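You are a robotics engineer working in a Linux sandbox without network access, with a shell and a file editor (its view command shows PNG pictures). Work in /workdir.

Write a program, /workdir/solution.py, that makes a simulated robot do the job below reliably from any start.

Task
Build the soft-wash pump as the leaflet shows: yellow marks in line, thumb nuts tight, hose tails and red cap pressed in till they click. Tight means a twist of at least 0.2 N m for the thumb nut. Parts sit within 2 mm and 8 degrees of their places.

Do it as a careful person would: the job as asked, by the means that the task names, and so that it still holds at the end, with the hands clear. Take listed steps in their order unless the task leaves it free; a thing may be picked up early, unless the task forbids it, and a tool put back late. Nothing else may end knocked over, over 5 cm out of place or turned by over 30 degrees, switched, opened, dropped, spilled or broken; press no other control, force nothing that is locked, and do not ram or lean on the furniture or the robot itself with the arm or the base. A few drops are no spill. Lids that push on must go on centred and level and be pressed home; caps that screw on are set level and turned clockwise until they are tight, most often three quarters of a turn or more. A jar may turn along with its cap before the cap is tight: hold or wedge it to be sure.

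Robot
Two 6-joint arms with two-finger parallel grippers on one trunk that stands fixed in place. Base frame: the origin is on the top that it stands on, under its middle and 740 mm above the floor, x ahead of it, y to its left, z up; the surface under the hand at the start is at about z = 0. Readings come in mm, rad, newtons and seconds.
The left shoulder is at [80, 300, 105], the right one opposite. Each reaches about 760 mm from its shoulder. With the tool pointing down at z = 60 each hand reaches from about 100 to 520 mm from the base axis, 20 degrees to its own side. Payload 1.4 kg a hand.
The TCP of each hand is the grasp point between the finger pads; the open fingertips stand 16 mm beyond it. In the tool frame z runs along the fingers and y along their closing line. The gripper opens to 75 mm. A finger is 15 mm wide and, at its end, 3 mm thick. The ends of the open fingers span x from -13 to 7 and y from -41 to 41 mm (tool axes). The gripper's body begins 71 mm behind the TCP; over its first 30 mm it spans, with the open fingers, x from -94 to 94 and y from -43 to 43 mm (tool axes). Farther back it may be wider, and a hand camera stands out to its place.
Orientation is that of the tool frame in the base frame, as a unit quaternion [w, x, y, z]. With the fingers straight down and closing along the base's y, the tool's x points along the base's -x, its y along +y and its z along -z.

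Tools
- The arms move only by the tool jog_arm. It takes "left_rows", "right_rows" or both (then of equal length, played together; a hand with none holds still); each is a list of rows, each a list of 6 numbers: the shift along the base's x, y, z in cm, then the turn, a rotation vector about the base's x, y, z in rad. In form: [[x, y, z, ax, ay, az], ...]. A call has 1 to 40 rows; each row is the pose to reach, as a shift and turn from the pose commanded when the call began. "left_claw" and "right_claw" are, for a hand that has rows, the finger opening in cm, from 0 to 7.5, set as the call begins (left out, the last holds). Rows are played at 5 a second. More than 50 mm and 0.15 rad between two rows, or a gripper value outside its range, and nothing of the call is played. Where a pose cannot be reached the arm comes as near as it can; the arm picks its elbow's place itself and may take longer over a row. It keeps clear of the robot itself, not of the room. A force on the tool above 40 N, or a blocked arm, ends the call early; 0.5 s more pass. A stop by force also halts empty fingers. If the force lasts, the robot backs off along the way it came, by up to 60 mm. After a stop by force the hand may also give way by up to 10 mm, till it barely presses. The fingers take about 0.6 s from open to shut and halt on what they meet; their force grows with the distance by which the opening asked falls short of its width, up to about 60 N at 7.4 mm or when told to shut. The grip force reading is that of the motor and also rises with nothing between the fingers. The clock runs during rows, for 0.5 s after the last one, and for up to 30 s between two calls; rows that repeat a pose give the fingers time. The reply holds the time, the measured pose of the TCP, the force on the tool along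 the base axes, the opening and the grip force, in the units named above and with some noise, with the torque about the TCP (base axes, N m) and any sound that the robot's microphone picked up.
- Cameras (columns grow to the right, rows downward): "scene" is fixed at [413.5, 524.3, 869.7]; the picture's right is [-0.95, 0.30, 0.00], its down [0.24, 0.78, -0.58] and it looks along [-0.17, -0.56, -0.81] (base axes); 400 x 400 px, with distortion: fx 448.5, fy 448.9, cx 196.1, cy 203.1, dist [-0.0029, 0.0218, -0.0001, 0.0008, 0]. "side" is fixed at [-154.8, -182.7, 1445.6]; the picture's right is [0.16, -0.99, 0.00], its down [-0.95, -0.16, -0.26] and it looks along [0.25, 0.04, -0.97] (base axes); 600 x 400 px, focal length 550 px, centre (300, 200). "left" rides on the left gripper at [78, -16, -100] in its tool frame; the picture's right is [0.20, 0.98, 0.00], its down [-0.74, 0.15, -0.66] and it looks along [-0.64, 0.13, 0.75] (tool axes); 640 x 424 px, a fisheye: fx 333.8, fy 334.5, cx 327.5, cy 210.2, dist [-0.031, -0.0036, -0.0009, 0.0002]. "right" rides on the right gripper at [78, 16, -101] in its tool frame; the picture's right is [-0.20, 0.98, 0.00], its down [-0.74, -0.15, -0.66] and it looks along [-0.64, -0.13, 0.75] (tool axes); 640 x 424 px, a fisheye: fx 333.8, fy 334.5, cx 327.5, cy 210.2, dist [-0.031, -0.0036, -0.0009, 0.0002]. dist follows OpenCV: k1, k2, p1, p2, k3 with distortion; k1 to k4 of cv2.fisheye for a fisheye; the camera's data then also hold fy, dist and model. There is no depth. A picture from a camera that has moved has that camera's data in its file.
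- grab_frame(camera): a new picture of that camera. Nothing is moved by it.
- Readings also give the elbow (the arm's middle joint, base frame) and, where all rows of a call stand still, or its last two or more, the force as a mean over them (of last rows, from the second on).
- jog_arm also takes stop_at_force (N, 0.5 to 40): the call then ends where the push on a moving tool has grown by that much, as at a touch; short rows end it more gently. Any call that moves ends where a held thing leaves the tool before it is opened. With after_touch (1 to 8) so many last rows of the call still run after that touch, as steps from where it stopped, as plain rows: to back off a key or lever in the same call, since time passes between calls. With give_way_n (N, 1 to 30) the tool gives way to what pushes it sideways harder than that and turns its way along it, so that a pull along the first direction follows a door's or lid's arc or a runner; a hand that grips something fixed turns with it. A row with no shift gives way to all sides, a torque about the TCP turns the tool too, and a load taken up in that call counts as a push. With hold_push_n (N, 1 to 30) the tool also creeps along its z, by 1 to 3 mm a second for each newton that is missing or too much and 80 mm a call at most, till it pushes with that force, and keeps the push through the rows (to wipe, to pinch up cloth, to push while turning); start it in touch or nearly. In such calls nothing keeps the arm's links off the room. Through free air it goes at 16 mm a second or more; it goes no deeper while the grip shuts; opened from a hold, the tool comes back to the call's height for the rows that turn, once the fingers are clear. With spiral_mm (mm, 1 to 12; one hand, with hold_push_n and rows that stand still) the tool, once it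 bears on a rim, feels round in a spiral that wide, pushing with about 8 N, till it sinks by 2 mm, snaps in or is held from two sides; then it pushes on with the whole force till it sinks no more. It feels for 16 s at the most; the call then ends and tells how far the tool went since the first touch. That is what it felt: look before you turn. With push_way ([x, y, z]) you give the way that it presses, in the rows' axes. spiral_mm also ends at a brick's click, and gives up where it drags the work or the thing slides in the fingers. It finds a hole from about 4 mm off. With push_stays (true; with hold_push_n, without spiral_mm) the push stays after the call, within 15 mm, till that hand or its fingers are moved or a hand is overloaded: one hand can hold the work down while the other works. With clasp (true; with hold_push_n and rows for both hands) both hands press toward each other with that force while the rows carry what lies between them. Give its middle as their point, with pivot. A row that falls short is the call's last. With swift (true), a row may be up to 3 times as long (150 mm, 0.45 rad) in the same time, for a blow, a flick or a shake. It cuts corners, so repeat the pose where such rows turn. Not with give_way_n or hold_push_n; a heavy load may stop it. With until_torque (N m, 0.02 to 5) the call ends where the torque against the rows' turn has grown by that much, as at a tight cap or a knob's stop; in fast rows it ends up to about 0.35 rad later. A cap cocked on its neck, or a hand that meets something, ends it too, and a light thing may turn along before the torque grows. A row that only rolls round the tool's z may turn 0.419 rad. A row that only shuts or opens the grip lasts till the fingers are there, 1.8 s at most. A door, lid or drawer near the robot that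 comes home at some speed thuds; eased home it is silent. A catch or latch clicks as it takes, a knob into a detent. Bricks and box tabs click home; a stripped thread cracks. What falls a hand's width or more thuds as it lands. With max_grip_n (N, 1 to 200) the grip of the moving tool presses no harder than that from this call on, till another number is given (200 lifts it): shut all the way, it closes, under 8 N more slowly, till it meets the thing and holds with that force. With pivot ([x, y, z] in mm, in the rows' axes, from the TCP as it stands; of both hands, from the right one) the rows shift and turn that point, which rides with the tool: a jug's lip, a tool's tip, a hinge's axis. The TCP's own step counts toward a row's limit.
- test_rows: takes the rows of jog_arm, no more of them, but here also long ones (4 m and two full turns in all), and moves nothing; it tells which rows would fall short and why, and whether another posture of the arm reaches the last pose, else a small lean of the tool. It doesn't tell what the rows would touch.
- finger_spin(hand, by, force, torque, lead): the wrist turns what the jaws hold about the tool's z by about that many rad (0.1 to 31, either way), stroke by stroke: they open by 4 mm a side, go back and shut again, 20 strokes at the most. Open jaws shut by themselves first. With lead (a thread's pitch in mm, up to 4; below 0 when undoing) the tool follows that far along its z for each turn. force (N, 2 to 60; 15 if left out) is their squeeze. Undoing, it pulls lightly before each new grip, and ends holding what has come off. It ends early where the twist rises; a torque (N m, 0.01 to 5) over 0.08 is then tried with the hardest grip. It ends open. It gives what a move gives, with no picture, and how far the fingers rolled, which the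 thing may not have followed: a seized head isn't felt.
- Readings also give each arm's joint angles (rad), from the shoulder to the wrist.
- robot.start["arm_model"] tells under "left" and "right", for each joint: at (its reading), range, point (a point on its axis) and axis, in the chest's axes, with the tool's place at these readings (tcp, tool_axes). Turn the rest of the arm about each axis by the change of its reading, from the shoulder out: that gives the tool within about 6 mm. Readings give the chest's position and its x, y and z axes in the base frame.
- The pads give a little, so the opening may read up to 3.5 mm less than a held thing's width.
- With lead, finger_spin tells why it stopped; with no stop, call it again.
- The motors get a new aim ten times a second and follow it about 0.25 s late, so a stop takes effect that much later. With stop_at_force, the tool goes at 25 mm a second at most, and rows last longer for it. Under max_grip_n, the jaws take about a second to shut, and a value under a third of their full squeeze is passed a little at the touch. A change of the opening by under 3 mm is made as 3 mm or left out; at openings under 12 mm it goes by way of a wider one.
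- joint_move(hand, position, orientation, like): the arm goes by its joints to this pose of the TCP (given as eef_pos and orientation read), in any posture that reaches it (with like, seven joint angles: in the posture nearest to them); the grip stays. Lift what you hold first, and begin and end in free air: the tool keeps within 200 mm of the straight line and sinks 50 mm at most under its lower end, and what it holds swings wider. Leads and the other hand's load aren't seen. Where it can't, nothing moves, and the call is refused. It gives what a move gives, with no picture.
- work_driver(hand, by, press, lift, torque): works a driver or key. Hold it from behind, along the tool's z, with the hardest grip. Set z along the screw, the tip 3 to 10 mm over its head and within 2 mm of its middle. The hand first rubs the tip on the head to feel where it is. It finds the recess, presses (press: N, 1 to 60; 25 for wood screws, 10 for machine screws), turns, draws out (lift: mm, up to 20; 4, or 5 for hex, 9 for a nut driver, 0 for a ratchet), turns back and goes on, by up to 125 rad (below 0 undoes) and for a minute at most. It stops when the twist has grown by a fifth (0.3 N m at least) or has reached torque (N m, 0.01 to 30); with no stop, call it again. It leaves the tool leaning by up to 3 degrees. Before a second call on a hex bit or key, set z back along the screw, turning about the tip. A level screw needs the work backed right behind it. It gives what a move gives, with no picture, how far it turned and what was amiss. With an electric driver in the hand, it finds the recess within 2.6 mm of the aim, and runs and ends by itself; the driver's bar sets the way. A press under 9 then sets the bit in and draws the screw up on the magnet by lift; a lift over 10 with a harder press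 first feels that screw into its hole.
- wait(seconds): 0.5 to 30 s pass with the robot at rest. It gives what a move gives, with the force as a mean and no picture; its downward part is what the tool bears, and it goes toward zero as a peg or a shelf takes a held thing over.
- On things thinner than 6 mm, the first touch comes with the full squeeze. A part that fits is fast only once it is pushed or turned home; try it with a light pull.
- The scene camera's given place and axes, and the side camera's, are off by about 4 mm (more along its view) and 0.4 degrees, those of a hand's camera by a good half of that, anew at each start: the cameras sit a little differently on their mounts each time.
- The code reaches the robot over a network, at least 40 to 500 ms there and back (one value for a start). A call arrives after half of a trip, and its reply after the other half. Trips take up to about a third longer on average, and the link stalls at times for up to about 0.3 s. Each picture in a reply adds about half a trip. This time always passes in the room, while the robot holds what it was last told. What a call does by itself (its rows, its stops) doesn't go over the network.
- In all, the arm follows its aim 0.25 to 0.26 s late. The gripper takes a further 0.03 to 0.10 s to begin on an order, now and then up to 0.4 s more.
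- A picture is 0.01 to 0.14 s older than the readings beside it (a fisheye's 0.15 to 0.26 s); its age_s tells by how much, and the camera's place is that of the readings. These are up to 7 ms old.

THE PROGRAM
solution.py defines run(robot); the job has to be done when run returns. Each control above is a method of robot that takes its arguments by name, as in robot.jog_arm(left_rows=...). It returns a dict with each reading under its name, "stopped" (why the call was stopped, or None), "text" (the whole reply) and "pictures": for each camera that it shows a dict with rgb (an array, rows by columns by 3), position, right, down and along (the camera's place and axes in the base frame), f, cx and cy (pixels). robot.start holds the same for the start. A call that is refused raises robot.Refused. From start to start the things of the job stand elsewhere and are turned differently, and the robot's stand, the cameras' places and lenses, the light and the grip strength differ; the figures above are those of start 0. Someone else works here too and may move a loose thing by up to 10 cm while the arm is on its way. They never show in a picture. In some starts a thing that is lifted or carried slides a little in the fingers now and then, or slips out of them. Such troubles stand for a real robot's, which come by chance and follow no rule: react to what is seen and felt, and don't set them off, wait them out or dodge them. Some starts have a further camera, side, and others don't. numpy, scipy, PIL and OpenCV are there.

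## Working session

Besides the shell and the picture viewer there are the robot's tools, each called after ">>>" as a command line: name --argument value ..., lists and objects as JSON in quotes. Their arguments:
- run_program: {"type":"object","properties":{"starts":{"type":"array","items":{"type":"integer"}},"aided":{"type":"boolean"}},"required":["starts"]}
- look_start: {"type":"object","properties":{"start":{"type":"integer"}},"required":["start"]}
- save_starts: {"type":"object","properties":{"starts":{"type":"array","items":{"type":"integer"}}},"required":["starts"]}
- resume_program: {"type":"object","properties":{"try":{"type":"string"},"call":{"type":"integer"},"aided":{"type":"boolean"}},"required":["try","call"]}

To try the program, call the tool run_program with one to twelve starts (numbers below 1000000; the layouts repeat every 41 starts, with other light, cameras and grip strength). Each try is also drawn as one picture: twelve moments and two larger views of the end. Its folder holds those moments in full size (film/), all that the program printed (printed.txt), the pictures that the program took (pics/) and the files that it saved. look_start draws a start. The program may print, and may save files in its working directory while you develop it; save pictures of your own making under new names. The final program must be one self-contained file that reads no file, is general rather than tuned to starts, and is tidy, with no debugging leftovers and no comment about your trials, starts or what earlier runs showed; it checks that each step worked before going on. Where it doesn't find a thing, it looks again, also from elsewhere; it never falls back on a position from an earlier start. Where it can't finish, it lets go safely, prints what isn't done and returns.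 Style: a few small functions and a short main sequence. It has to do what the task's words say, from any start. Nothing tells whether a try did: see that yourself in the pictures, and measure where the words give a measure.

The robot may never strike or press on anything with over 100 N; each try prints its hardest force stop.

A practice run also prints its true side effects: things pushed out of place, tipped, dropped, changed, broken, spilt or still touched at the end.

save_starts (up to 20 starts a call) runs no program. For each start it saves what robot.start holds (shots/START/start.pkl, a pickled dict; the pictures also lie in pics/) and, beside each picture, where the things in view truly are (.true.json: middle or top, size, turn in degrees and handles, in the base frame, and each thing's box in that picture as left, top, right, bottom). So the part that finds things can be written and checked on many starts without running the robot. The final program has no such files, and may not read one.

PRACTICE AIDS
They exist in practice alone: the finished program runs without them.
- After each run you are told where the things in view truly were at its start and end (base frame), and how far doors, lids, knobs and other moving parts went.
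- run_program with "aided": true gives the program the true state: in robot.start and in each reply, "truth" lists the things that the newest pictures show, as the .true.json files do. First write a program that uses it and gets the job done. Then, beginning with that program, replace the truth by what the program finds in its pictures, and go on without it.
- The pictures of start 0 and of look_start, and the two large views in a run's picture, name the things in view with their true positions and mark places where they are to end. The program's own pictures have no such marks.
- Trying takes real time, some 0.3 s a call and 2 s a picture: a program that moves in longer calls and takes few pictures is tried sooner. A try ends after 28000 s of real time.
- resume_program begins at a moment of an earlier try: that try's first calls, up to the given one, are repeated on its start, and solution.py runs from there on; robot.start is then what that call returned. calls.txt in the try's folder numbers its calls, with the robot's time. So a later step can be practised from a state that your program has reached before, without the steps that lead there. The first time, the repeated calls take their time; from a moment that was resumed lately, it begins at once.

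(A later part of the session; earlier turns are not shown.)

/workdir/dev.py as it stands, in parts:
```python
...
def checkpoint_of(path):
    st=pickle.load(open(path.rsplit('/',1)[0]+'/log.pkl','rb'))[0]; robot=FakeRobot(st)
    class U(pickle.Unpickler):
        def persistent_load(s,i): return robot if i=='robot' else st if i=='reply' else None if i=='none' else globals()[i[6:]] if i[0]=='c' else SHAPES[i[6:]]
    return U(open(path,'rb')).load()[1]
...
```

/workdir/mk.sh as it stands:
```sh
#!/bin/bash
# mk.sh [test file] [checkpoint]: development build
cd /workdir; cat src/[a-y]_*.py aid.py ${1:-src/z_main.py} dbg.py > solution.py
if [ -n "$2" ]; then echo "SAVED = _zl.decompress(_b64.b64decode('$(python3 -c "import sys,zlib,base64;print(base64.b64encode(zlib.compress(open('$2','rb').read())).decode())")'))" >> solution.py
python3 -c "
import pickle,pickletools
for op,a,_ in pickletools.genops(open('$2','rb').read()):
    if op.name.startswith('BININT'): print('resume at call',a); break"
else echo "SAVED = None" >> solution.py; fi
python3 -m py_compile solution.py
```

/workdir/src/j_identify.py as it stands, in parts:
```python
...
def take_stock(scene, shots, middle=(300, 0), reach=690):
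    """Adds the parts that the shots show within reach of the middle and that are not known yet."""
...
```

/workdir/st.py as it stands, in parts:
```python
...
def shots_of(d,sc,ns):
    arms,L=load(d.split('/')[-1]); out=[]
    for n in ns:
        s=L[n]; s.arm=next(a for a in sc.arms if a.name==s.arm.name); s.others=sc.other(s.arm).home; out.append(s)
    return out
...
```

```bash
cd /workdir && cat src/n_seating.py src/p_pressing.py; cat dbg.py aid.py st.py ed.py
```

```text
# ---------------------------------------------------------------- seeing a part and its seat

PUMP_SPREAD = np.array([3, 3, 3, 0.012, 0.012, 0.012])
HELD_SPREAD = np.array([2, 2, 2, 0.025, 0.025, 0.025])


def hands_in(scene, shot):
    """The held part and the other arm, which may hide things in a shot that was just taken."""
    return [(arm.held.shape, arm.tool() @ arm.held.frame) for arm in scene.arms if arm.held] + scene.other(shot.arm).body()


def sight_pump(scene, shot):
    """The pose of the pump in a picture from close by; if that shows too little of it, where it was before."""
    others = hands_in(scene, shot)
    start = search_edges(shot, scene.built, scene.motor.frame, 12, others)[0]
    fit = fit_edges([shot], scene.built, start, PUMP_SPREAD, (5, 4, 3, 2, 2), others, scene.motor.frame)
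    note(shot, 'pump', between(scene.motor.frame, fit.frame) * DEG, fit, draw=[(scene.built, fit.frame, others)])
    return fit if fit.share > 0.45 else Fit(scene.motor.frame, np.zeros((6, 6)), 0.0, 0)


def sight_held(scene, arm, shot, pump, offset):
    """How far a picture shows the held part from the offset that it should have from the pump, and the weight of that."""
    guess, shape = pump.frame @ offset, arm.held.shape
    view, others = shot.close_up() if shot.arm is arm else shot, [(body, pump.frame @ at) for body, at in scene.built]
    if shot.arm is not arm:
        others += [(body, guess @ inv(arm.tool() @ arm.held.frame) @ frame) for body, frame in arm.body()]
    found = pose(guess[:3, :3], search_edges(view, arm.held.body, guess, 12, others)[0][:3, 3])
    stayed, slid = (fit_edges([view], arm.held.body, start, HELD_SPREAD / 2, (4, 3, 2, 2), others) for start in (guess, found))
    fit = slid if slid.share > stayed.share + 0.05 else stayed
    note(shot, 'part', between(guess, fit.frame) * DEG, stayed, slid, draw=[(arm.held.body, fit.frame, others)])
    lever, size = np.eye(6), np.hypot(shape.radius, shape.height / 2)
    lever[:3, 3:] = np.cross(np.eye(3), guess[:3, 3] - pump.frame[:3, 3]).T
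    depth = np.r_[guess[:3, 3] - shot.frame[:3, 3], 0, 0, 0] * 0.3 / size
    doubt = (np.linalg.inv(fit.information + np.diag((5 * HELD_SPREAD) ** -2.0)) + np.outer(depth, depth)
             + lever @ np.linalg.inv(pump.information + np.diag(PUMP_SPREAD ** -2.0)) @ lever.T
             + np.diag([0.3] * 3 + [0.4 / size] * 3) ** 2)
    return between(guess, fit.frame), np.linalg.inv(doubt) * (fit.share > 0.45 and fit.count > 12)


def sight_seat(scene, arm, seat, shots):
    """The tool pose that seats the held part, and where the part is from its seat, by the holder's picture and others."""
    check_grip(scene, arm)
    pumps = [sight_pump(scene, shot) for shot in shots]
    part, target = arm.tool() @ arm.held.frame, pumps[0].frame @ seat.frame
    seen = [sight_held(scene, arm, shot, pump, inv(pumps[0].frame) @ part) for shot, pump in zip(shots, pumps)]
    step = np.linalg.solve(sum(weight for _, weight in seen) + np.diag(HELD_SPREAD ** -2.0), sum(w @ miss for miss, w in seen))
    arm.held.frame = inv(arm.tool()) @ twisted(part, step)
    offset = inv(target) @ twisted(part, step)
    note(shots[0], 'OFFSET', seat.kind, offset[:3, 3] - UP * seat.lead, rotvec(offset[:3, :3]) * 57.3, 'step', step * DEG, arm.force)
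    yaw = heading(aligned(offset, UP)[:3, 0])
    yaw = np.round(yaw / THIRD) * THIRD if seat.kind in PLATES else yaw
    return target @ standing((0, 0, 0), yaw) @ inv(arm.held.frame), offset[:3, 3]


def post_watcher(scene, arm, tools):
    """Brings the other hand's camera to see the held part across the holder's view; gives the arms that now see it."""
    watcher, part = scene.other(arm), arm.tool() @ arm.held.frame
    first, others = unit(part[:3, 3] - (arm.tool() @ arm.lens())[:3, 3]), scene.pump() + scene.uprights() + arm.body()

    def merit(angles):
        eye = (watcher.tool(angles) @ watcher.lens())[:3, 3]
        points = apply(part, arm.held.shape.edges(apply(inv(part), eye))[0])
        seen = ~(hidden(eye, points, [(arm.held.shape, part)], 0.35) | hidden(eye, points, others, -2.5))
        return seen.mean() * (np.cross(first, unit(part[:3, 3] - eye)) ** 2).sum() / np.linalg.norm(part[:3, 3] - eye) ** 0.7

    watcher.grip(0, rows=1)
    postures = view_postures(scene, watcher, part[:3, 3], (170, 290), (0.15, 1.0), 15000, 400)
    for tool in tools:
        if len(postures):
            postures = postures[scene.clearance(watcher, postures, 0, others=arm.solve(tool)) > 15]
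    note(None, 'WATCH', len(postures), np.array(sorted(map(merit, postures))[::-1][:3]) * 1000)
    for angles in sorted(postures, key=merit, reverse=True)[:3]:
        with contextlib.suppress(Trouble):
            travel(scene, watcher, angles)
            watcher.settle(0.015, 6)
            return [arm, watcher]
    park(scene, watcher)
    return [arm]


def height_in_shot(scene, shot, seat):
    """How high the part last built stands over its seat, or None if the shot does not show it there."""
    pump, body = sight_pump(scene, shot), [(SHAPES[seat.kind], ALONE)]
    target, others = pump.frame @ seat.frame, [(shape, pump.frame @ at) for shape, at in scene.built[:-1]] + hands_in(scene, shot)
    if pump.share > 0.55:
        scene.motor.sightings.append(Sighting(shot, pump))
    fits = [fit_edges([shot], body, shifted(target, UP * height), [0.4, 0.4, 3, 0.02, 0.02, 0.02], (3, 2, 2), others)
            for height in (0, 3, 6, 10)]
    fit = max(fits, key=lambda fit: fit.share * (fit.count > 20))
    note(shot, 'SEATED', seat.kind, *['%.1f/%.2f' % ((inv(target) @ fit.frame)[2, 3], fit.share) for fit in fits], fit.count, draw=[(body, fit.frame, others)])
    return (inv(target) @ fit.frame)[2, 3] if fit.share > 0.55 and fit.count > 20 else None


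def height_over_seat(scene, arms, seat, most):
    """The least such height in pictures from where the hands are and then from elsewhere, till one is at most so much.

    A part that is not in its seat at all has to be looked for.
    """
    heights = []
    for arm, elsewhere in [(arm, False) for arm in arms] + [(arms[0], True)] * 3:
        postures = view_postures(scene, arm, apply(scene.motor.frame @ seat.frame, UP * 10), (150, 230), (0.5, 1.1)) if elsewhere else []
        if len(postures):
            take_turn(scene, arm)
        height = height_in_shot(scene, look_from(scene, arm, postures[0]) if len(postures) else look(scene, arm), seat)
        heights += [] if height is None else [height]
        if height is not None and height <= most:
            break
    if not heights:
        scene.built.pop()
        raise lose(scene, Thing(seat.kind, seat.frame), scene.motor.middle)
    return min(heights)


# ---------------------------------------------------------------- seating a part

def bear_along(arm, frames, forces, shakes):
    """Leads the tool through the poses while the held part bears down with the forces."""
    path = arm.solve(np.array(frames))
    push = np.outer(forces, arm.bend(path[-1], arm.held.frame[:3, 3], -UP))
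    arm.play([*(path + push + arm.tremor(shakes)), path[-1] + push[-1]])


def rub_in(arm, rim, depth, turn):
    """Sets the part on the rim of its guide and rubs it round in a growing spiral; tells whether it sank that deep."""
    heights, force = np.array([3, 3, 3, 2.5, 2, 1, 0, -1, -2, -2, -2, -2, -2]), 2.5
    bear_along(arm, [shifted(rim, UP * height) for height in heights], force * (-heights / 2).clip(0), np.r_[0.018, 0.015, 0.012, [0.009] * 10])
    middle = shifted(rim, -0.5 * (arm.tool()[:3, 3] - rim[:3, 3]).clip(-2, 2) * (1, 1, 0))
    for steps in np.arange(48).reshape(4, 12):
        note(None, 'peck', arm.tool()[:3, 3] - rim[:3, 3], force, arm.force)
        height = arm.tool()[2, 3] - rim[2, 3]
        if height < -depth:
            return True
        force = min(7, force + 1.5) if height > 1.2 else max(4, force)
        bear_along(arm, [shifted(middle, polar(0.9 * np.sqrt(k + 1), turn + k * np.pi / 3, -2)) for k in steps], [force] * 12, [0.009] * 12)
    note(None, 'peck', arm.tool()[:3, 3] - rim[:3, 3], force, arm.force)
    return arm.tool()[2, 3] - rim[2, 3] < -depth


def sink(arm, tool, shake, beyond=5.0):
    """Lowers the tool by short steps to beyond the pose, for as long as it follows."""
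    for _ in range(12):
        height = arm.tool()[2, 3] - tool[2, 3]
        arm.glide(shifted(tool, UP * max(height - 12, -beyond)), 3, shake)
        if height - 12 < -beyond or arm.tool()[2, 3] - tool[2, 3] > height - 2:
            return


def hover(scene, arm, seat, tool, eyes):
    """Holds the part just over its guide, and gives the tool pose that seats it."""
    for height in (5, 10, 16, 24):
        arm.glide(shifted(tool, UP * (seat.lead + height)), 4, 0.014)
        if arm.tool()[2, 3] > tool[2, 3] + seat.lead + 2:
            break
    arm.glide(shifted(tool, UP * (seat.lead + 5)))
    arm.settle()
    return sight_seat(scene, arm, seat, [look(scene, each) for each in eyes])[0]


def ease_home(scene, arm, seat, tool, eyes):
    """Lowers a part that has met its guide, shaking it if it sticks; tells whether the pictures show it nearly home."""
    for shake in (0.008, 0.018, 0.026):
        sink(arm, tool, shake)
        tool, offset = sight_seat(scene, arm, seat, [look(scene, each) for each in eyes])
        if np.hypot(*offset[:2]) > 3 or not -3 < offset[2] < seat.lead - 0.5:
            return False
        if offset[2] < min(seat.slide + 4, 0.55 * seat.lead):
            return True
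        arm.glide(shifted(tool, UP * (offset[2] + min(2, seat.lead - offset[2] - 1))), 3, shake)
    return False


def insert(scene, arm, seat):
    """Brings the held part over its seat and lowers it into or onto its guide.

    Gives the arms whose cameras see it, and the tool pose at which it is home.
    """
    rise = rise_over(seat)
    tool = best_tool(scene, arm, release_frames(scene, seat), rise)
    if tool is None:
        raise Trouble(f"the {seat.kind} sits badly in the fingers")
    shot = look_from(scene, arm, arm.solve(shifted(tool, UP * rise)))
    refit_held(scene, shot)
    tool = sight_seat(scene, arm, seat, [shot])[0]
    arm.glide(shifted(tool, UP * (seat.lead + 5)))
    checkpoint(scene, 'hover%d' % len(scene.built))
    eyes = post_watcher(scene, arm, [tool, shifted(tool, UP * (rise + 10))])
    for turn in range(4):
        tool = hover(scene, arm, seat, tool, eyes)
        if rub_in(arm, shifted(tool, UP * seat.lead), min(2.5, 0.55 * seat.lead), turn) and ease_home(scene, arm, seat, tool, eyes):
            return eyes, tool
    hover(scene, arm, seat, tool, eyes)
    raise Trouble(f"the {seat.kind} did not go in")


def fetch(scene, seat):
    """Picks up a part for the seat, by way of stops on the mat if its first grasp won't do; gives the arm."""
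    for _ in range(6):
        thing = seek(scene, seat.kind)
        move = plan_move(scene, thing, release_frames(scene, seat)[:3 if seat.kind in PLATES else 1], rise_over(seat))
        rescue = plan_rescue(scene, thing) if move is None and seat.kind not in PLATES else None
        if move is None and rescue is None:
            lose(scene, thing, thing.middle)
            raise Trouble(f"no grasp was found for the {seat.kind}")
        note(None, 'PLAN', seat.kind, (move or rescue).arm.name, thing.middle, move and move.stop and move.stop.rest[:3, 3])
        pick(scene, thing, move or rescue)
        if rescue:
            put_down(scene, rescue.arm)
        elif move.stop:
            put_down(scene, move.arm, move.stop)
        else:
            return move.arm
    raise Trouble(f"the {seat.kind} could not be gripped the right way up")


def take_back(scene, arm, seat, held, tool):
    """Grips a part that is stuck in its guide as it was gripped before, and draws it out."""
    take_turn(scene, arm, held.width + RELEASE_SLACK + 1)
    travel(scene, arm, arm.solve(shifted(tool, UP * rise_over(seat))))
    arm.settle()
    arm.reach(tool)
    arm.grip(0)
    arm.held = held
    scene.built.pop()
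    arm.glide(shifted(tool, UP * rise_over(seat)), 4)


def mount(scene, seat):
    """Fetches a part and leaves it in its seat."""
    arm = fetch(scene, seat)
    most = 1.8 + (seat.slide if seat.kind in LEDGES else 0)
    for _ in range(3):
        for each in scene.arms:
            each.clicks = 0
        eyes, tool = insert(scene, arm, seat)
        held = arm.held
        let_go(scene, arm, rise_over(seat) + 5)
        scene.built.append((held.shape, seat.frame))
        height = height_over_seat(scene, eyes[::-1], seat, most)
        if height <= most:
            return calibrate(scene)
        note(None, 'NOT SEATED', height)
        take_back(scene, arm, seat, held, shifted(tool, UP * height))
    raise Trouble(f"the {seat.kind} does not go down")


# ---------------------------------------------------------------- pressing the cap and the hose tails home

# The height of the face that the fingertips bear on, and the width of what they hold above it.
Ledge = namedtuple("Ledge", "height width")
LEDGES = {"cap": Ledge(24.0, 0.0), "tail": Ledge(22.0, 11.4)}
HARDEST_PUSH = 34.0


def plan_press(scene, kind, frame):
    """The arm, and its tool's pose in the part's axes, that bear down on the part with the least strain."""
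    ledge, point = LEDGES[kind], frame[:3, 3] + UP * LEDGES[kind].height
    turns = [rot((0, -pitch, 0)) @ TOOL_DOWN for pitch in np.arange(-0.8, 0.85, 0.1)]
    tips = [min((turn @ (x, 0, FINGER[0, 0]) for x in (FINGER[0, 1], FINGER_EDGE)), key=lambda tip: tip[2]) for turn in turns]
    poses = (AROUND @ np.array([pose(turn, UP * (ledge.height + 2) - tip) for turn, tip in zip(turns, tips)])[:, None])
    options = []
    for arm in scene.arms:
        costs = strain(scene, arm, frame @ poses, [ledge.width + 10] * 2, 25, scene.bodies())
        for at, cost in zip(poses[costs < NEVER], costs[costs < NEVER]):
            angles = arm.solve(frame @ at)
            bend = arm.bend(angles, apply(inv(frame @ at), point), -UP * HARDEST_PUSH)
            if arm.chain.room(angles + bend) > 0:
                options.append((cost + 20 * np.linalg.norm(bend), arm, at))
    if not options:
        raise Trouble(f"the hands have no room to press the {kind}")
    note(None, 'press plan', min(options, key=lambda option: option[0])[0], len(options))
    return min(options, key=lambda option: option[0])[1:]


def bear_down(arm, tool, point):
    """Pushes straight down at a point of the tool, harder and harder till there is a click; then eases off."""
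    for force in np.linspace(4, HARDEST_PUSH, 11):
        sunk = tool[2, 3] - arm.tool()[2, 3]
        angles = arm.solve(shifted(tool, -UP * sunk))
        aim = angles + arm.bend(angles, point, -UP * force)
        if arm.clicks or sunk > 12 or not arm.play([*arm.stretch(arm.aim, aim), *(aim + arm.tremor([0.006] * 3)), aim, aim]):
            break
        note(None, 'press', force, between(tool, arm.tool()) * DEG, arm.force, arm.gap)
    arm.play([*arm.stretch(arm.aim, arm.angles, 0.5), arm.angles])


def press_home(scene, seat):
    """Presses the part that stands in its seat till it clicks."""
    if any(arm.clicks for arm in scene.arms):
        return
    ledge, start = LEDGES[seat.kind], shifted(seat.frame, UP * seat.slide)
    arm, at = plan_press(scene, seat.kind, scene.motor.frame @ start)
    note(None, 'PRESS', arm.name, np.arctan2(-at[2, 0], -at[2, 2]))
    take_turn(scene, arm, ledge.width + 10)
    shot = look_from(scene, arm, arm.solve(shifted(scene.motor.frame @ start @ at, UP * 25)))
    tool = sight_pump(scene, shot).frame @ start @ at
    arm.glide(shifted(tool, 4 * UP), 4)
    arm.settle(0.012, 8)
    tool = sight_pump(scene, look(scene, arm)).frame @ start @ at
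    arm.reach(tool)
    arm.grip(0)
    bear_down(arm, tool, apply(inv(at), UP * ledge.height))
    arm.grip(ledge.width + 10)
    arm.glide(shifted(tool, UP * 25))
    if height_over_seat(scene, [arm], seat, 1.5) > 1.5 or not arm.clicks:
        raise Trouble(f"the {seat.kind} did not click")


import pickle as _pk, traceback as _tb, io as _io, os as _os, base64 as _b64, zlib as _zl
np.set_printoptions(suppress=True, linewidth=200, precision=1)
LOG, MOVES, DEG, NOTES = [], [], np.array([1, 1, 1, 57.3, 57.3, 57.3]), []
_shot = Arm.shot
def _s(self):
    s = _shot(self)
    s.n = len(LOG)
    LOG.append(dict(h=self.name, angles=s.angles, gap=self.gap, frame=s.frame, errors=self.errors.copy(), t=self.reply['time_s'], masked=np.packbits(s.masked), draw=[], text=[], truth=TRUTH[0]))
    return s
Arm.shot = _s
CALLS = [0]
def note(shot, *items, draw=()):
    def f(x):
        if isinstance(x, Fit): return 'sh %.2f/%d' % (x.share, x.count)
        if isinstance(x, float): return '%.2f' % x
        return str(x)
    text = ' '.join(map(f, items))
    NOTES.append('c%d ' % CALLS[0] + ('#%d ' % shot.n if shot is not None else '') + text)
    if shot is not None:
        LOG[shot.n]['text'].append(text); LOG[shot.n]['others'] = getattr(shot, 'others', None)
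        for bodies, frame, others in draw:
            view = shot.close_up() if len(bodies) == 1 and bodies[0][0] is not SHAPES['motor'] else shot
            LOG[shot.n]['draw'].append(view.outline([(s, frame @ a) for s, a in bodies], others)[1].astype(np.float32))
            LOG[shot.n].setdefault('fits', []).append(([(next(k for k in SHAPES if SHAPES[k] is s), a) for s, a in bodies], frame))
class _Proxy:
    def __init__(s, r): s.r = r; s.start = r.start; s.Refused = r.Refused
    def __getattr__(s, name):
        fn = getattr(s.r, name)
        def call(**o):
            rep = fn(**o); CALLS[0] += 1
            if 'truth' in rep: TRUTH[0] = rep['truth']
            if name in ('grab_frame', 'test_rows'): return rep
            for l in rep['text'].split('\n'):
                if l and not (l.startswith(('left_', 'right_', 'time_s', 'chest', 'head pan')) or 'joints allow' in l): note(None, '  !', l[:300])
            return rep
        return call
TRUTH = [None]
_play = Arm.play
def _p(self, path, **o):
    a0, q0 = self.aim, self.angles
    r = _play(self, path, **o)
    MOVES.append(dict(c=CALLS[0], h=self.name, aim0=a0, q0=q0, path=np.array(path), q=self.angles, o=o, force=self.force, moment=self.reply[self.name + '_moment'], gap=self.gap))
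    return r
Arm.play = _p
class _P(_pk.Pickler):
    def persistent_id(s, o):
        if isinstance(o, _Proxy): return 'robot'
        if isinstance(o, type) and globals().get(o.__name__) is o and o.__module__ == Arm.__module__: return 'class ' + o.__name__
        if isinstance(o, Shape):
            for k in SHAPES:
                if SHAPES[k] is o: return 'shape ' + k
        if isinstance(o, Shot): return 'none'
        if isinstance(o, dict) and 'pictures' in o: return 'reply'
def checkpoint(scene, name):
    b = _io.BytesIO(); _P(b).dump((CALLS[0], scene)); open('cp_%s.pkl' % name, 'wb').write(b.getvalue()); note(None, 'CHECKPOINT', name)
def restore(robot, data):
    class U(_pk.Unpickler):
        def persistent_load(s, i): return robot if i == 'robot' else robot.start if i == 'reply' else None if i == 'none' else globals()[i[6:]] if i[0] == 'c' else SHAPES[i[6:]]
    CALLS[0], scene = U(_io.BytesIO(data)).load()
    for t in scene.loose: t.close_ups = []; t.tried = []
    return scene
_run = run
def run(robot):
    try:
        _run(_Proxy(robot))
    except Exception:
        note(None, _tb.format_exc()); print(_tb.format_exc()[-600:])
    open('notes.txt', 'w').write('\n'.join(NOTES) + '\n')
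    _pk.dump(({k: v for k, v in robot.start.items() if k != 'truth'}, LOG, MOVES), open('log.pkl', 'wb'))
def probe_torque(arm, nut, grasps, limit):
    path = arm.solve(nut @ grasps)
    path = np.vstack([path[0]] + [arm.stretch(a, b) for a, b in zip(path[:-1:2], path[2::2])])
    arm.play([path[0]] * 4, **{arm.name + "_claw": 0})
    r = arm.play([*path[1:], path[-1]], until_torque=limit)
    note(None, 'PROBE', limit, r, arm.reply['stopped'], arm.reply[arm.name + '_moment'], len(path), np.abs(path - arm.angles).max(1).argmin())
    arm.grip(39.6); note(None, 'after', (arm.angles - arm.aim) * 1000); arm.settle(); note(None, 'after', (arm.angles - arm.aim) * 1000)
TRIES = 5


NAME={'cam bearing':'bearing','diaphragm piston':'piston','inlet valve':'inlet','outlet valve':'outlet','thumb nut':'nut','hose tail':'tail','drive housing':'housing','diaphragm plate':'diaphragm','valve plate':'plate','pump cover':'cover'}
def thing_of(t):
    k = NAME.get(t['name']) or ('cap' if 'cap' in t['name'] else None)
    if k is None: return None
    yaw = t['yaw'] + (90 if k in PLATES else 180 if k == 'nut' else 0)
    th = Thing(k, SHAPES[k].resting(np.radians(t['tilt']), np.radians(yaw), np.array(t['centre']) * (1, 1, 0)))
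    th.frame[2, 3] += t['centre'][2] - th.middle[2] if abs(t['centre'][2] - th.middle[2]) > 2.5 else 0
    return th
# st.py RUN: take_stock offline on the first survey of each run
from dev import *
import collections
want=dict(housing=1,diaphragm=1,plate=1,cover=1,bearing=1,piston=3,inlet=3,outlet=1,nut=3,tail=2,cap=1)
def shots_of(d,sc,ns):
    arms,L=load(d.split('/')[-1]); out=[]
    for n in ns:
        s=L[n]; s.arm=next(a for a in sc.arms if a.name==s.arm.name); s.others=sc.other(s.arm).home; out.append(s)
    return out
if __name__=='__main__':
  for d in sorted(glob.glob(f'runs/{sys.argv[1]}*'))[int(sys.argv[2])::int(sys.argv[3])]:
    sc=checkpoint_of(d+'/cp_0.pkl'); old=sc.loose; sc.loose=[]; t0=time.time()
    take_stock(sc,shots_of(d,sc,json.loads(open(d+'/notes.txt').readline().split('SURVEY')[1]))); c=collections.Counter(t.kind for t in sc.loose)
    print(d[-3:],'%.0fs'%(time.time()-t0),{k:c[k]-want[k] for k in want if c[k]!=want[k]},
      [(t.kind,t.middle.round(),round(57.3*lean(t.frame)),round(t.edges,2),round(t.fill,2)) for t in sc.loose if not any(o.kind==t.kind and np.linalg.norm(o.middle-t.middle)<6 for o in old)],flush=True)
def sub(f,a,b):
    f='/workdir/src/'+f+('' if f.endswith('.py') else '.py') if '/' not in f and f[1]=='_' else f
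    s=open(f).read(); assert a in s,(f,a); open(f,'w').write(s.replace(a,b,1))
def cut(f,a,b,new):
    """replaces from the start of a up to (not including) b; b=None: to the end"""
    f='/workdir/src/'+f+('' if f.endswith('.py') else '.py') if '/' not in f and f[1]=='_' else f
    s=open(f).read(); i=s.index(a); j=len(s) if b is None else s.index(b,i+1); open(f,'w').write(s[:i]+new+s[j:])
```

```bash
cd /workdir && ./mk.sh && cat dev.py && cat src/i_colour.py && ls runs | tail -15
```

```text
import glob,pickle,json,sys
exec(''.join(open(f).read() for f in sorted(glob.glob('/workdir/src/[a-y]_*.py'))))
np.set_printoptions(suppress=True,linewidth=200,precision=2)
def draw(shot,bodies,others=(),crop=None,sc=2,text='',at=None):
    _,px,_=shot.outline(bodies,others) if bodies else (0,np.zeros((0,2)),0)
    im=(255*(shot.rgb[:,:,::-1].clip(0,255)/255.)**0.65).astype(np.uint8); im[shot.masked]=im[shot.masked]*0.8+(0,0,40)
    if crop:
        m=at if at is not None else ((px.min(0)+px.max(0))/2 if len(px) else np.array([320,150])); M=np.array([[sc,0,crop/2*sc-sc*m[0]],[0,sc,crop/2*sc-sc*m[1]]]); size=(int(crop*sc),)*2
    else: M=np.array([[sc,0,0],[0,sc,0.]]); size=(int(640*sc),int(424*sc))
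    im=cv2.warpAffine(im,M,size,flags=cv2.INTER_CUBIC)
    for u in px@M[:,:2].T+M[:,2]: cv2.circle(im,tuple(np.round(u).astype(int)),0 if sc<1.5 else 1,(255,255,0),-1)
    cv2.putText(im,text,(3,12),0,0.42,(0,255,255),1); return im
def sheet(ims,cols,name='a'):
    ims=list(ims)
    while len(ims)%cols: ims.append(ims[0]*0)
    cv2.imwrite(f'/workdir/v/{name}.png',np.vstack([np.hstack(ims[i:i+cols]) for i in range(0,len(ims),cols)]))

class FakeRobot:
    def __init__(s,st): s.start=st
def load(run):
    d=glob.glob(f'/workdir/runs/{run}')[0]
    st,LOG=pickle.load(open(d+'/log.pkl','rb'))[:2]
    if 'right' not in st['pictures'] or 'left' not in st['pictures']: st=pickle.load(open('/workdir/shots/%s/start.pkl'%d.split('start')[-1],'rb'))
    arms={h:Arm(FakeRobot(st),h) for h in HANDS}
    fs=sorted([f for f in glob.glob(d+'/pics/*.png') if not f.split('/')[-1].startswith('000_') and f.endswith(('left.png','right.png'))],key=lambda f:int(f.split('/')[-1].split('_')[0]))
    fs=fs[-len(LOG):]
    class L:
        def __len__(s): return len(LOG)
        def __getitem__(s,i):
            e=LOG[i]; pic=dict(st['pictures'][e['h']]); pic['rgb']=cv2.imread(fs[i])[:,:,::-1]
            sh=Shot(pic); a=arms[e['h']]; sh.arm,sh.angles,sh.gap,sh.frame,sh.n,sh.e=a,e['angles'],e['gap'],e['frame'],i,e
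            a.errors=e['errors']; sh.masked=np.unpackbits(e['masked']).reshape(424,640)>0; sh.file=fs[i]; return sh
    return arms,L()

import io,time
def checkpoint_of(path):
    st=pickle.load(open(path.rsplit('/',1)[0]+'/log.pkl','rb'))[0]; robot=FakeRobot(st)
    class U(pickle.Unpickler):
        def persistent_load(s,i): return robot if i=='robot' else st if i=='reply' else None if i=='none' else globals()[i[6:]] if i[0]=='c' else SHAPES[i[6:]]
    return U(open(path,'rb')).load()[1]
def note(*a,**k): pass
DEG=np.array([1,1,1,57.3,57.3,57.3])


# ---------------------------------------------------------------- hues

# Logarithms of red to green and of blue to green, less those of the mat.
TINTS = [("mat", 0, 0), ("mat", -0.05, -0.05), ("grey", 0.22, 0.2), ("grey", 0.24, 0.08), ("green", -0.36, -0.28),
         ("blue", -0.12, 0.5), ("brass", 0.3, -0.26), ("brass", 0.15, -0.38), ("orange", 0.8, -0.42), ("red", 0.72, 0.1)]
HUES = {name: k for k, name in enumerate(["mat", "tray", "red", "orange", "brass", "green", "blue", "grey"])}
UNKNOWN = -1


def uneven(light, face, size):
    """The pixels that edges set off from the plain face about them, leaving out its dark holes."""
    def morphed(image, how, width):
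        return cv2.morphologyEx(image.astype(np.float32), how, cv2.getStructuringElement(cv2.MORPH_ELLIPSE, (int(width) | 1,) * 2))

    steep = morphed(cv2.blur(light, (2, 2)), cv2.MORPH_GRADIENT, 3)
    dark = morphed(light < np.median(light[face]) - 0.7, cv2.MORPH_OPEN, 0.35 * size)
    edges = face & (steep > 2 * np.median(steep[face]) + 0.04) & (morphed(dark, cv2.MORPH_DILATE, 0.35 * size + 5) == 0)
    return morphed(morphed(edges, cv2.MORPH_CLOSE, 0.7 * size), cv2.MORPH_OPEN, 0.35 * size) > 0


def read_hues(scene, shot):
    """Gives each pixel its hue. Pixels on the furniture or on the robot get none, but for parts in front of them."""
    rows, columns = shot.masked.shape
    pixels = np.stack(np.meshgrid(np.arange(1.5, columns, 4), np.arange(1.5, rows, 4)), -1)
    eye, flat = shot.frame[:3, 3], pixels.reshape(-1, 2)
    ground, rays = shot.on_level(flat, 0), shot.rays(flat)

    def spread(mask):
        return cv2.resize(mask.reshape(pixels.shape[:2]).astype(np.float32), (columns, rows)) > 0.3

    blind = hidden(eye, ground, scene.uprights() + scene.pump(), -4) | (MAT.distance(apply(inv(scene.ground()), ground)) > 0)
    for arm in scene.arms:
        centres, radii = arm.balls(shot.angles if arm is shot.arm else shot.others, 75)
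        keep = slice(-4, None) if arm is shot.arm else radii > 7
        away = centres[keep] - eye
        blind |= (rays @ away.T > np.sqrt(np.maximum((away ** 2).sum(1) - (radii[keep] + 5) ** 2, 0))).any(1)
    blind = spread(blind) | shot.masked
    blind[np.hypot(*(np.moveaxis(np.mgrid[:rows, :columns][::-1], 0, -1) - shot.centre).T).T > 0.97 * shot.focal[0]] = True
    stand = spread(hidden(eye, ground, [(STAND, scene.ground())], -4))
    trays = spread(hidden(eye, ground, scene.trays(), -4))
    logs = np.log(shot.rgb + 4)
    mat = ~(blind | stand | trays | spread(hidden(eye, ground, scene.bodies(), -4)))
    if mat.sum() > 8000:
        shot.arm.mat_colour = np.median(logs[mat][::7], 0)
    logs -= shot.arm.mat_colour
    red, blue = logs[..., 0] - logs[..., 1], logs[..., 2] - logs[..., 1]
    nearest = np.argmin([(red - a) ** 2 + (blue - b) ** 2 for _, a, b in TINTS], 0)
    hues = np.array([HUES[name] for name, _, _ in TINTS])[nearest]
    shot.tints = hues.copy()
    light = logs.mean(2)
    size = int(13 * max(1, 260 / eye[2]))
    around = cv2.morphologyEx(cv2.morphologyEx(light, cv2.MORPH_CLOSE, np.ones((size,) * 2)), cv2.MORPH_OPEN, np.ones((3 * size,) * 2))
    dull = light < np.maximum(around, np.median(light[trays & ~blind]) if (trays & ~blind).any() else -FAR) + 0.25
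    rack = spread(RACK.distance(apply(inv(scene.ground()), shot.on_level(flat, RACK_TOP) * (1, 1, 0))) < -7)
    if (rack & ~blind).any():
        dull &= ~uneven(light, rack & ~blind, size)
    hues[(trays & dull & (hues == HUES["grey"])) | (stand & np.isin(hues, (HUES["grey"], HUES["blue"])))] = HUES["tray"]
    hues[blind] = UNKNOWN
    shot.hues = hues


class TopView:
    """The share of each hue over a square of the bench, as the shots show it."""

    CELL = 3.0

    def __init__(self, shots, middle, reach, height=12.0, tints=False):
        steps = np.arange(-reach, reach + 1, self.CELL)
        self.places = np.stack(np.meshgrid(steps + middle[0], steps + middle[1], [height], indexing="ij"), -1)[:, :, 0]
        self.votes = np.zeros((len(HUES),) + self.places.shape[:2], np.float32)
        flat = self.places.reshape(-1, 3)
        for shot in shots:
            pixels = shot.project(flat).reshape(self.places.shape[:2] + (2,)).astype(np.float32)
            labels = (shot.tints if tints else shot.hues).astype(np.float32)
            labels[shot.masked] = UNKNOWN
            hues = cv2.remap(labels, pixels, None, cv2.INTER_NEAREST, borderValue=UNKNOWN)
            away = shot.frame[:3, 3] - self.places
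            weight = np.clip((unit(away)[..., 2] - 0.42) * 4, 0, 1) * (np.linalg.norm(away, axis=2) < 640)
            self.votes += (hues == np.arange(len(HUES))[:, None, None]) * weight
        self.seen = self.votes.sum(0) - 0.6 * self.votes[HUES["tray"]]

    def share(self, hue, outer, inner=-1.0):
        """The share of the hue on a ring about each cell."""
        steps = np.arange(-int(outer / self.CELL), int(outer / self.CELL) + 1) * self.CELL
        radius = np.hypot(*np.meshgrid(steps, steps))
        band = ((radius <= outer) & (radius > inner)).astype(np.float32)
        part, whole = (cv2.filter2D(cells, -1, band / band.sum()) for cells in (self.votes[HUES[hue]], self.seen))
        return part / np.maximum(whole, 0.5)

    def near(self, place, radius):
        return np.linalg.norm(self.places[..., :2] - place[:2], axis=2) < radius

    def peak(self, scores):
        best = np.unravel_index(scores.argmax(), scores.shape)
        return self.places[best], scores[best]


def find_leaflet(scene, shots):
    """Fits the leaflet's lower edge and corners to where the mat ends."""
    view = TopView(shots, apply(scene.ground(), (200, 0, 0)), 360, height=0.0, tints=True)
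    mat = cv2.blur(np.minimum(view.votes[HUES["mat"]] / np.maximum(0.4 * view.seen, 0.3), 1), (3, 3))
    along, back = np.linspace(-200, 200, 21), np.linspace(6, 40, 5)
    inner = np.array([(7, y, 0) for y in along] + [(x, y, 0) for x in back for y in (-203, 203)])
    outer = np.array([(-7, y, 0) for y in along] + [(x, y, 0) for x in back for y in (-217, 217)])

    def score(frames):
        cells = [(np.einsum("nij,kj->nki", frames[:, :2, :3], points) + frames[:, None, :2, 3] - view.places[0, 0, :2])
                 / view.CELL for points in (outer, inner)]
        return np.subtract(*(cv2.remap(mat, c[..., ::-1].astype(np.float32), None, cv2.INTER_LINEAR).mean(1) for c in cells))

    shifts = np.array([standing((x, y, 0)) for x in range(100, 230, 3) for y in range(-99, 100, 3)])
    frames = [shifts @ standing((0, 0, 0), yaw) for yaw in np.arange(-0.12, 0.121, 0.01)]
    scores = np.array([score(scene.ground() @ some) for some in frames])
    best = np.unravel_index(scores.argmax(), scores.shape)
    scene.leaflet = frames[best[0]][best[1]] if scores[best] > 0.4 else None
    return scores[best]
034_start134
035_start123
036_start164
036_start165
036_start166
036_start167
036_start170
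036_start172
036_start174
036_start175
036_start176
036_start177
036_start178
036_start179
037_start174
```

```bash
cd /workdir && cat > st1.py <<'E'
# st1.py RUN [kinds]: take_stock offline with notes
from dev import *
import dev
from st import shots_of
d='runs/'+sys.argv[1]
def note(s,*a,**k): print(*[('%.2f'%x if isinstance(x,float) else x) for x in a])
dev.note=note
sc=checkpoint_of(d+'/cp_0.pkl'); sc.loose=[]
take_stock(sc,shots_of(d,sc,json.loads(open(d+'/notes.txt').readline().split('SURVEY')[1])))
E
(python3 st1.py 036_start176 | tail -22 | cut -c1-170) & (python3 st1.py 036_start177 | grep -A1 -E "guesses (nut|tail|piston)" | cut -c1-170 > /tmp/o177); wait; echo; cat /tmp/o177; grep -i tail runs/036_start176/printed.txt | head -5; ls runs/036_start176 | head -50 | tr '\n' ' '
```

```text
FOUND inlet [460.22 177.27   8.  ] 0.00 0.79 0.91
guesses inlet 0 e0.90 f0.87 a212 =1.78; inlet 180 e0.61 f0.87 a186 =1.32; inlet 90 e0.53 f0.79 a191 =1.26;
FOUND inlet [485.21 -78.93   8.  ] 0.00 0.90 0.87
guesses inlet 0 e0.85 f0.88 a203 =1.73; inlet 180 e0.57 f0.89 a192 =1.33; inlet 90 e0.52 f0.78 a174 =1.21;
FOUND inlet [227.24 -89.35   8.  ] 0.00 0.85 0.88
guesses outlet 0 e0.81 f0.92 a213 =1.69; outlet 90 e0.54 f0.85 a200 =1.29; outlet 180 e0.51 f0.94 a206 =1.28;
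FOUND outlet [246.16 180.     8.  ] 0.00 0.81 0.92
guesses piston 0 e0.66 f0.92 a281 =1.54; piston 180 e0.66 f0.93 a222 =1.29; piston 90 e0.54 f0.90 a257 =1.27;
FOUND piston [171.32 -33.1    7.8 ] 0.00 0.66 0.92
guesses piston 0 e0.75 f0.99 a326 =1.63; piston 180 e0.64 f1.00 a308 =1.40; piston 90 e0.58 f0.92 a308 =1.34;
FOUND piston [ 178.36 -149.72    7.8 ] 0.00 0.75 0.99
guesses tail 98 e0.70 f0.94 a435 =1.58; tail 98 e0.62 f0.81 a383 =1.40; tail 98 e0.62 f0.82 a381 =1.40;
FOUND tail [324.01  90.58   8.36] 97.98 0.70 0.94
guesses piston 0 e0.83 f0.99 a320 =1.48; nut 180 e0.63 f0.79 a453 =1.43; tail 0 e0.84 f0.99 a332 =1.43;
FOUND piston [364.39  43.36  22.8 ] 0.00 0.83 0.99
guesses piston 0 e0.75 f0.96 a283 =1.63; piston 180 e0.71 f0.96 a263 =1.45; piston 90 e0.57 f0.84 a275 =1.34;
FOUND piston [ 504.69 -128.08    7.8 ] 0.00 0.75 0.96
guesses piston 90 e0.43 f0.31 a37 =0.24; piston 0 e0.38 f0.31 a25 =0.17; piston 90 e0.40 f0.30 a32 =0.16;
guesses piston 0 e0.58 f0.67 a108 =1.33; piston 90 e0.58 f0.70 a107 =1.28; nut 180 e0.63 f0.33 a99 =1.05;
guesses piston 90 e0.53 f0.81 a110 =1.32; piston 0 e0.58 f0.67 a110 =1.32; piston 90 e0.58 f0.70 a111 =1.29;
guesses piston 90 e0.44 f0.27 a-11 =-0.18; piston 0 e0.37 f0.31 a-18 =-0.18; piston 90 e0.45 f0.19 a-15 =-0.28;
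guesses piston 90 e0.36 f0.30 a23 =0.04; piston 90 e0.41 f0.28 a18 =0.04; tail 98 e0.40 f0.31 a3 =0.01;

guesses nut 90 e0.70 f0.88 a576 =1.58; nut 71 e0.58 f0.84 a542 =1.33; nut 90 e0.59 f0.79 a429 =1.27;
FOUND nut [ 488.68 -134.16   12.65] 90.01 0.70 0.88
guesses nut 180 e0.53 f0.77 a457 =1.33; nut 0 e0.53 f0.81 a443 =1.31; nut 90 e0.64 f0.52 a374 =1.25;
FOUND nut [ 443.05 -424.31   16.  ] 180.01 0.53 0.77
guesses nut 180 e0.66 f0.74 a417 =1.43; nut 90 e0.79 f0.52 a367 =1.41; nut 0 e0.57 f0.82 a435 =1.37;
FOUND nut [267.84  74.05  16.  ] 180.01 0.66 0.74
guesses nut 90 e0.86 f0.26 a54 =0.98; nut 90 e0.79 f0.27 a32 =0.74; nut 90 e0.60 f0.24 a53 =0.70;
guesses inlet 0 e0.91 f0.90 a221 =1.79; inlet 90 e0.61 f0.81 a188 =1.29; inlet 90 e0.58 f0.82 a182 =1.24;
--
guesses tail 98 e0.79 f0.97 a528 =1.67; tail 98 e0.61 f0.92 a505 =1.45; tail 98 e0.60 f0.81 a412 =1.31;
FOUND tail [ 239.14 -252.83    8.36] 97.98 0.79 0.97
guesses tail 98 e0.75 f1.00 a571 =1.63; tail 98 e0.67 f0.97 a551 =1.52; tail 98 e0.63 f0.91 a453 =1.35;
FOUND tail [ 396.85 -351.24    8.36] 97.98 0.75 1.00
guesses piston 0 e0.70 f0.99 a305 =1.58; piston 180 e0.61 f1.00 a295 =1.38; piston 90 e0.55 f0.96 a283 =1.29;
FOUND piston [ 488.66 -337.47    7.8 ] 0.00 0.70 0.99
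guesses piston 0 e0.64 f0.93 a278 =1.52; piston 180 e0.59 f0.93 a242 =1.29; piston 90 e0.51 f0.82 a254 =1.24;
FOUND piston [118.32 -27.65   7.8 ] 0.00 0.64 0.93
guesses piston 0 e0.69 f0.94 a265 =1.57; piston 180 e0.71 f0.94 a226 =1.40; piston 90 e0.51 f0.82 a249 =1.26;
FOUND piston [ 127.73 -147.46    7.8 ] 0.00 0.69 0.94
guesses nut 0 e0.50 f0.00 a-0 =-0.15; tail 98 e0.62 f0.00 a0 =-0.18; piston 0 e0.54 f0.00 a0 =-0.18;
guesses tail 98 e0.49 f0.34 a63 =0.61; tail 98 e0.35 f0.35 a65 =0.50; piston 0 e0.48 f0.39 a35 =0.43;
Trying again: the tail did not go in
Trying again: the tail did not go in
Trying again: no tail was found
Trying again: no tail was found
Trying again: no tail was found
calls.txt cp_0.pkl cp_1.pkl cp_10.pkl cp_11.pkl cp_12.pkl cp_13.pkl cp_14.pkl cp_15.pkl cp_16.pkl cp_17.pkl cp_2.pkl cp_3.pkl cp_4.pkl cp_5.pkl cp_6.pkl cp_7.pkl cp_8.pkl cp_9.pkl cp_hover1.pkl cp_hover10.pkl cp_hover11.pkl cp_hover12.pkl cp_hover13.pkl cp_hover14.pkl cp_hover15.pkl cp_hover16.pkl cp_hover17.pkl cp_hover2.pkl cp_hover3.pkl cp_hover4.pkl cp_hover5.pkl cp_hover6.pkl cp_hover7.pkl cp_hover8.pkl cp_hover9.pkl film film.png log.pkl notes.txt pics printed.txt solution.py 
```

```bash
cd /workdir && cat q17.py; grep -n -E "SURVEY|AROUND|TROUBLE" runs/036_start178/notes.txt | cut -c1-150
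```

```text
# q17.py RUN x y z n n n : crops about a place, with hues
from dev import *
arms,L=load(sys.argv[1]); p=np.array(list(map(float,sys.argv[2:5]))); scene=checkpoint_of(sorted(glob.glob(f'runs/{sys.argv[1]}/cp_[0-9]*.pkl'),key=lambda f:int(f.split('_')[-1][:-4]))[-1]); ims=[]
COL=np.array([(60,110,60),(90,60,60),(0,0,255),(0,128,255),(0,200,200),(0,255,0),(255,0,0),(200,200,200),(0,0,0)],np.uint8)
for n in [k for x in sys.argv[5:] for k in (range(int(x.split('-')[0]),int(x.split('-')[1])+1) if '-' in x else [int(x)])]:
    s=L[n]; u=s.project(p)
    if not s.shows(u)[0] or np.linalg.norm(s.frame[:3,3]-p)>560: continue
    s.arm=next(a for a in scene.arms if a.name==s.arm.name); s.others=s.e.get('others') if s.e.get('others') is not None else scene.other(s.arm).home; read_hues(scene,s)
    a=draw(s,[],crop=64,sc=3,text=str(n),at=u[0]); M=np.array([[3,0,96-3*u[0,0]],[0,3,96-3*u[0,1]]])
    ims.append(np.vstack([a,cv2.warpAffine(COL[s.hues],M,(192,192),flags=cv2.INTER_NEAREST)]))
sheet(ims[:16],min(8,len(ims)))
1:c117 SURVEY [22, 23, 24, 25, 26, 27, 28, 30, 31, 32, 33, 34, 35]
321:c447 TROUBLE the inlet sits badly in the fingers
631:c804 TROUBLE the nut did not go in
665:c860 TROUBLE the nut is not where it was
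666:c878 AROUND [338.  -64.5 211.8] [219, 220, 221, 222]
670:c924 SURVEY [224, 225, 226, 227, 228, 229, 230, 232, 233, 234, 235, 236, 237]
748:c1065 SURVEY [253, 254, 255, 256, 257, 258, 259, 261, 262, 263, 264, 265]
758:c1112 SURVEY [267, 268, 269, 270, 271, 272, 273, 275, 276, 277, 278, 279, 280]
765:c1159 SURVEY [282, 283, 284, 285, 286, 287, 288, 290, 291, 292, 293, 294, 295]
777:c1159 TROUBLE no nut was found
778:c1208 SURVEY [297, 298, 299, 300, 301, 302, 303, 305, 306, 307, 308, 309, 310]
789:c1252 SURVEY [312, 313, 314, 315, 316, 317, 318, 320, 321, 322, 323, 324]
796:c1296 SURVEY [326, 327, 328, 329, 330, 331, 332, 334, 335, 336, 337, 338]
806:c1296 TROUBLE no nut was found
807:c1342 SURVEY [340, 341, 342, 343, 344, 345, 346, 348, 349, 350, 351, 352]
818:c1386 SURVEY [354, 355, 356, 357, 358, 359, 360, 362, 363, 364, 365, 366]
823:c1433 SURVEY [368, 369, 370, 371, 372, 373, 374, 376, 377, 378, 379, 380, 381]
832:c1433 TROUBLE no nut was found
833:c1479 SURVEY [383, 384, 385, 386, 387, 388, 389, 391, 392, 393, 394, 395]
843:c1523 SURVEY [397, 398, 399, 400, 401, 402, 403, 405, 406, 407, 408, 409]
854:c1567 SURVEY [411, 412, 413, 414, 415, 416, 417, 419, 420, 421, 422, 423]
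865:c1567 TROUBLE no nut was found
866:c1613 SURVEY [425, 426, 427, 428, 429, 430, 431, 433, 434, 435, 436, 437]
875:c1657 SURVEY [439, 440, 441, 442, 443, 444, 445, 447, 448, 449, 450, 451]
886:c1701 SURVEY [453, 454, 455, 456, 457, 458, 459, 461, 462, 463, 464, 465]
890:c1701 TROUBLE no nut was found
```

```bash
cd /workdir && python3 q17.py 036_start178 228 -18 16 219-265 && cp v/a.png v/b.png && python3 q17.py 036_start177 267.8 74 13 20-36 && python3 -c "
import cv2,numpy as np
a=cv2.imread('v/b.png');b=cv2.imread('v/a.png');w=max(a.shape[1],b.shape[1])
cv2.imwrite('v/a.png',np.vstack([np.pad(x,((0,0),(0,w-x.shape[1]),(0,0))) for x in (a[:384],b)]))"
```

```text
(no output)
```

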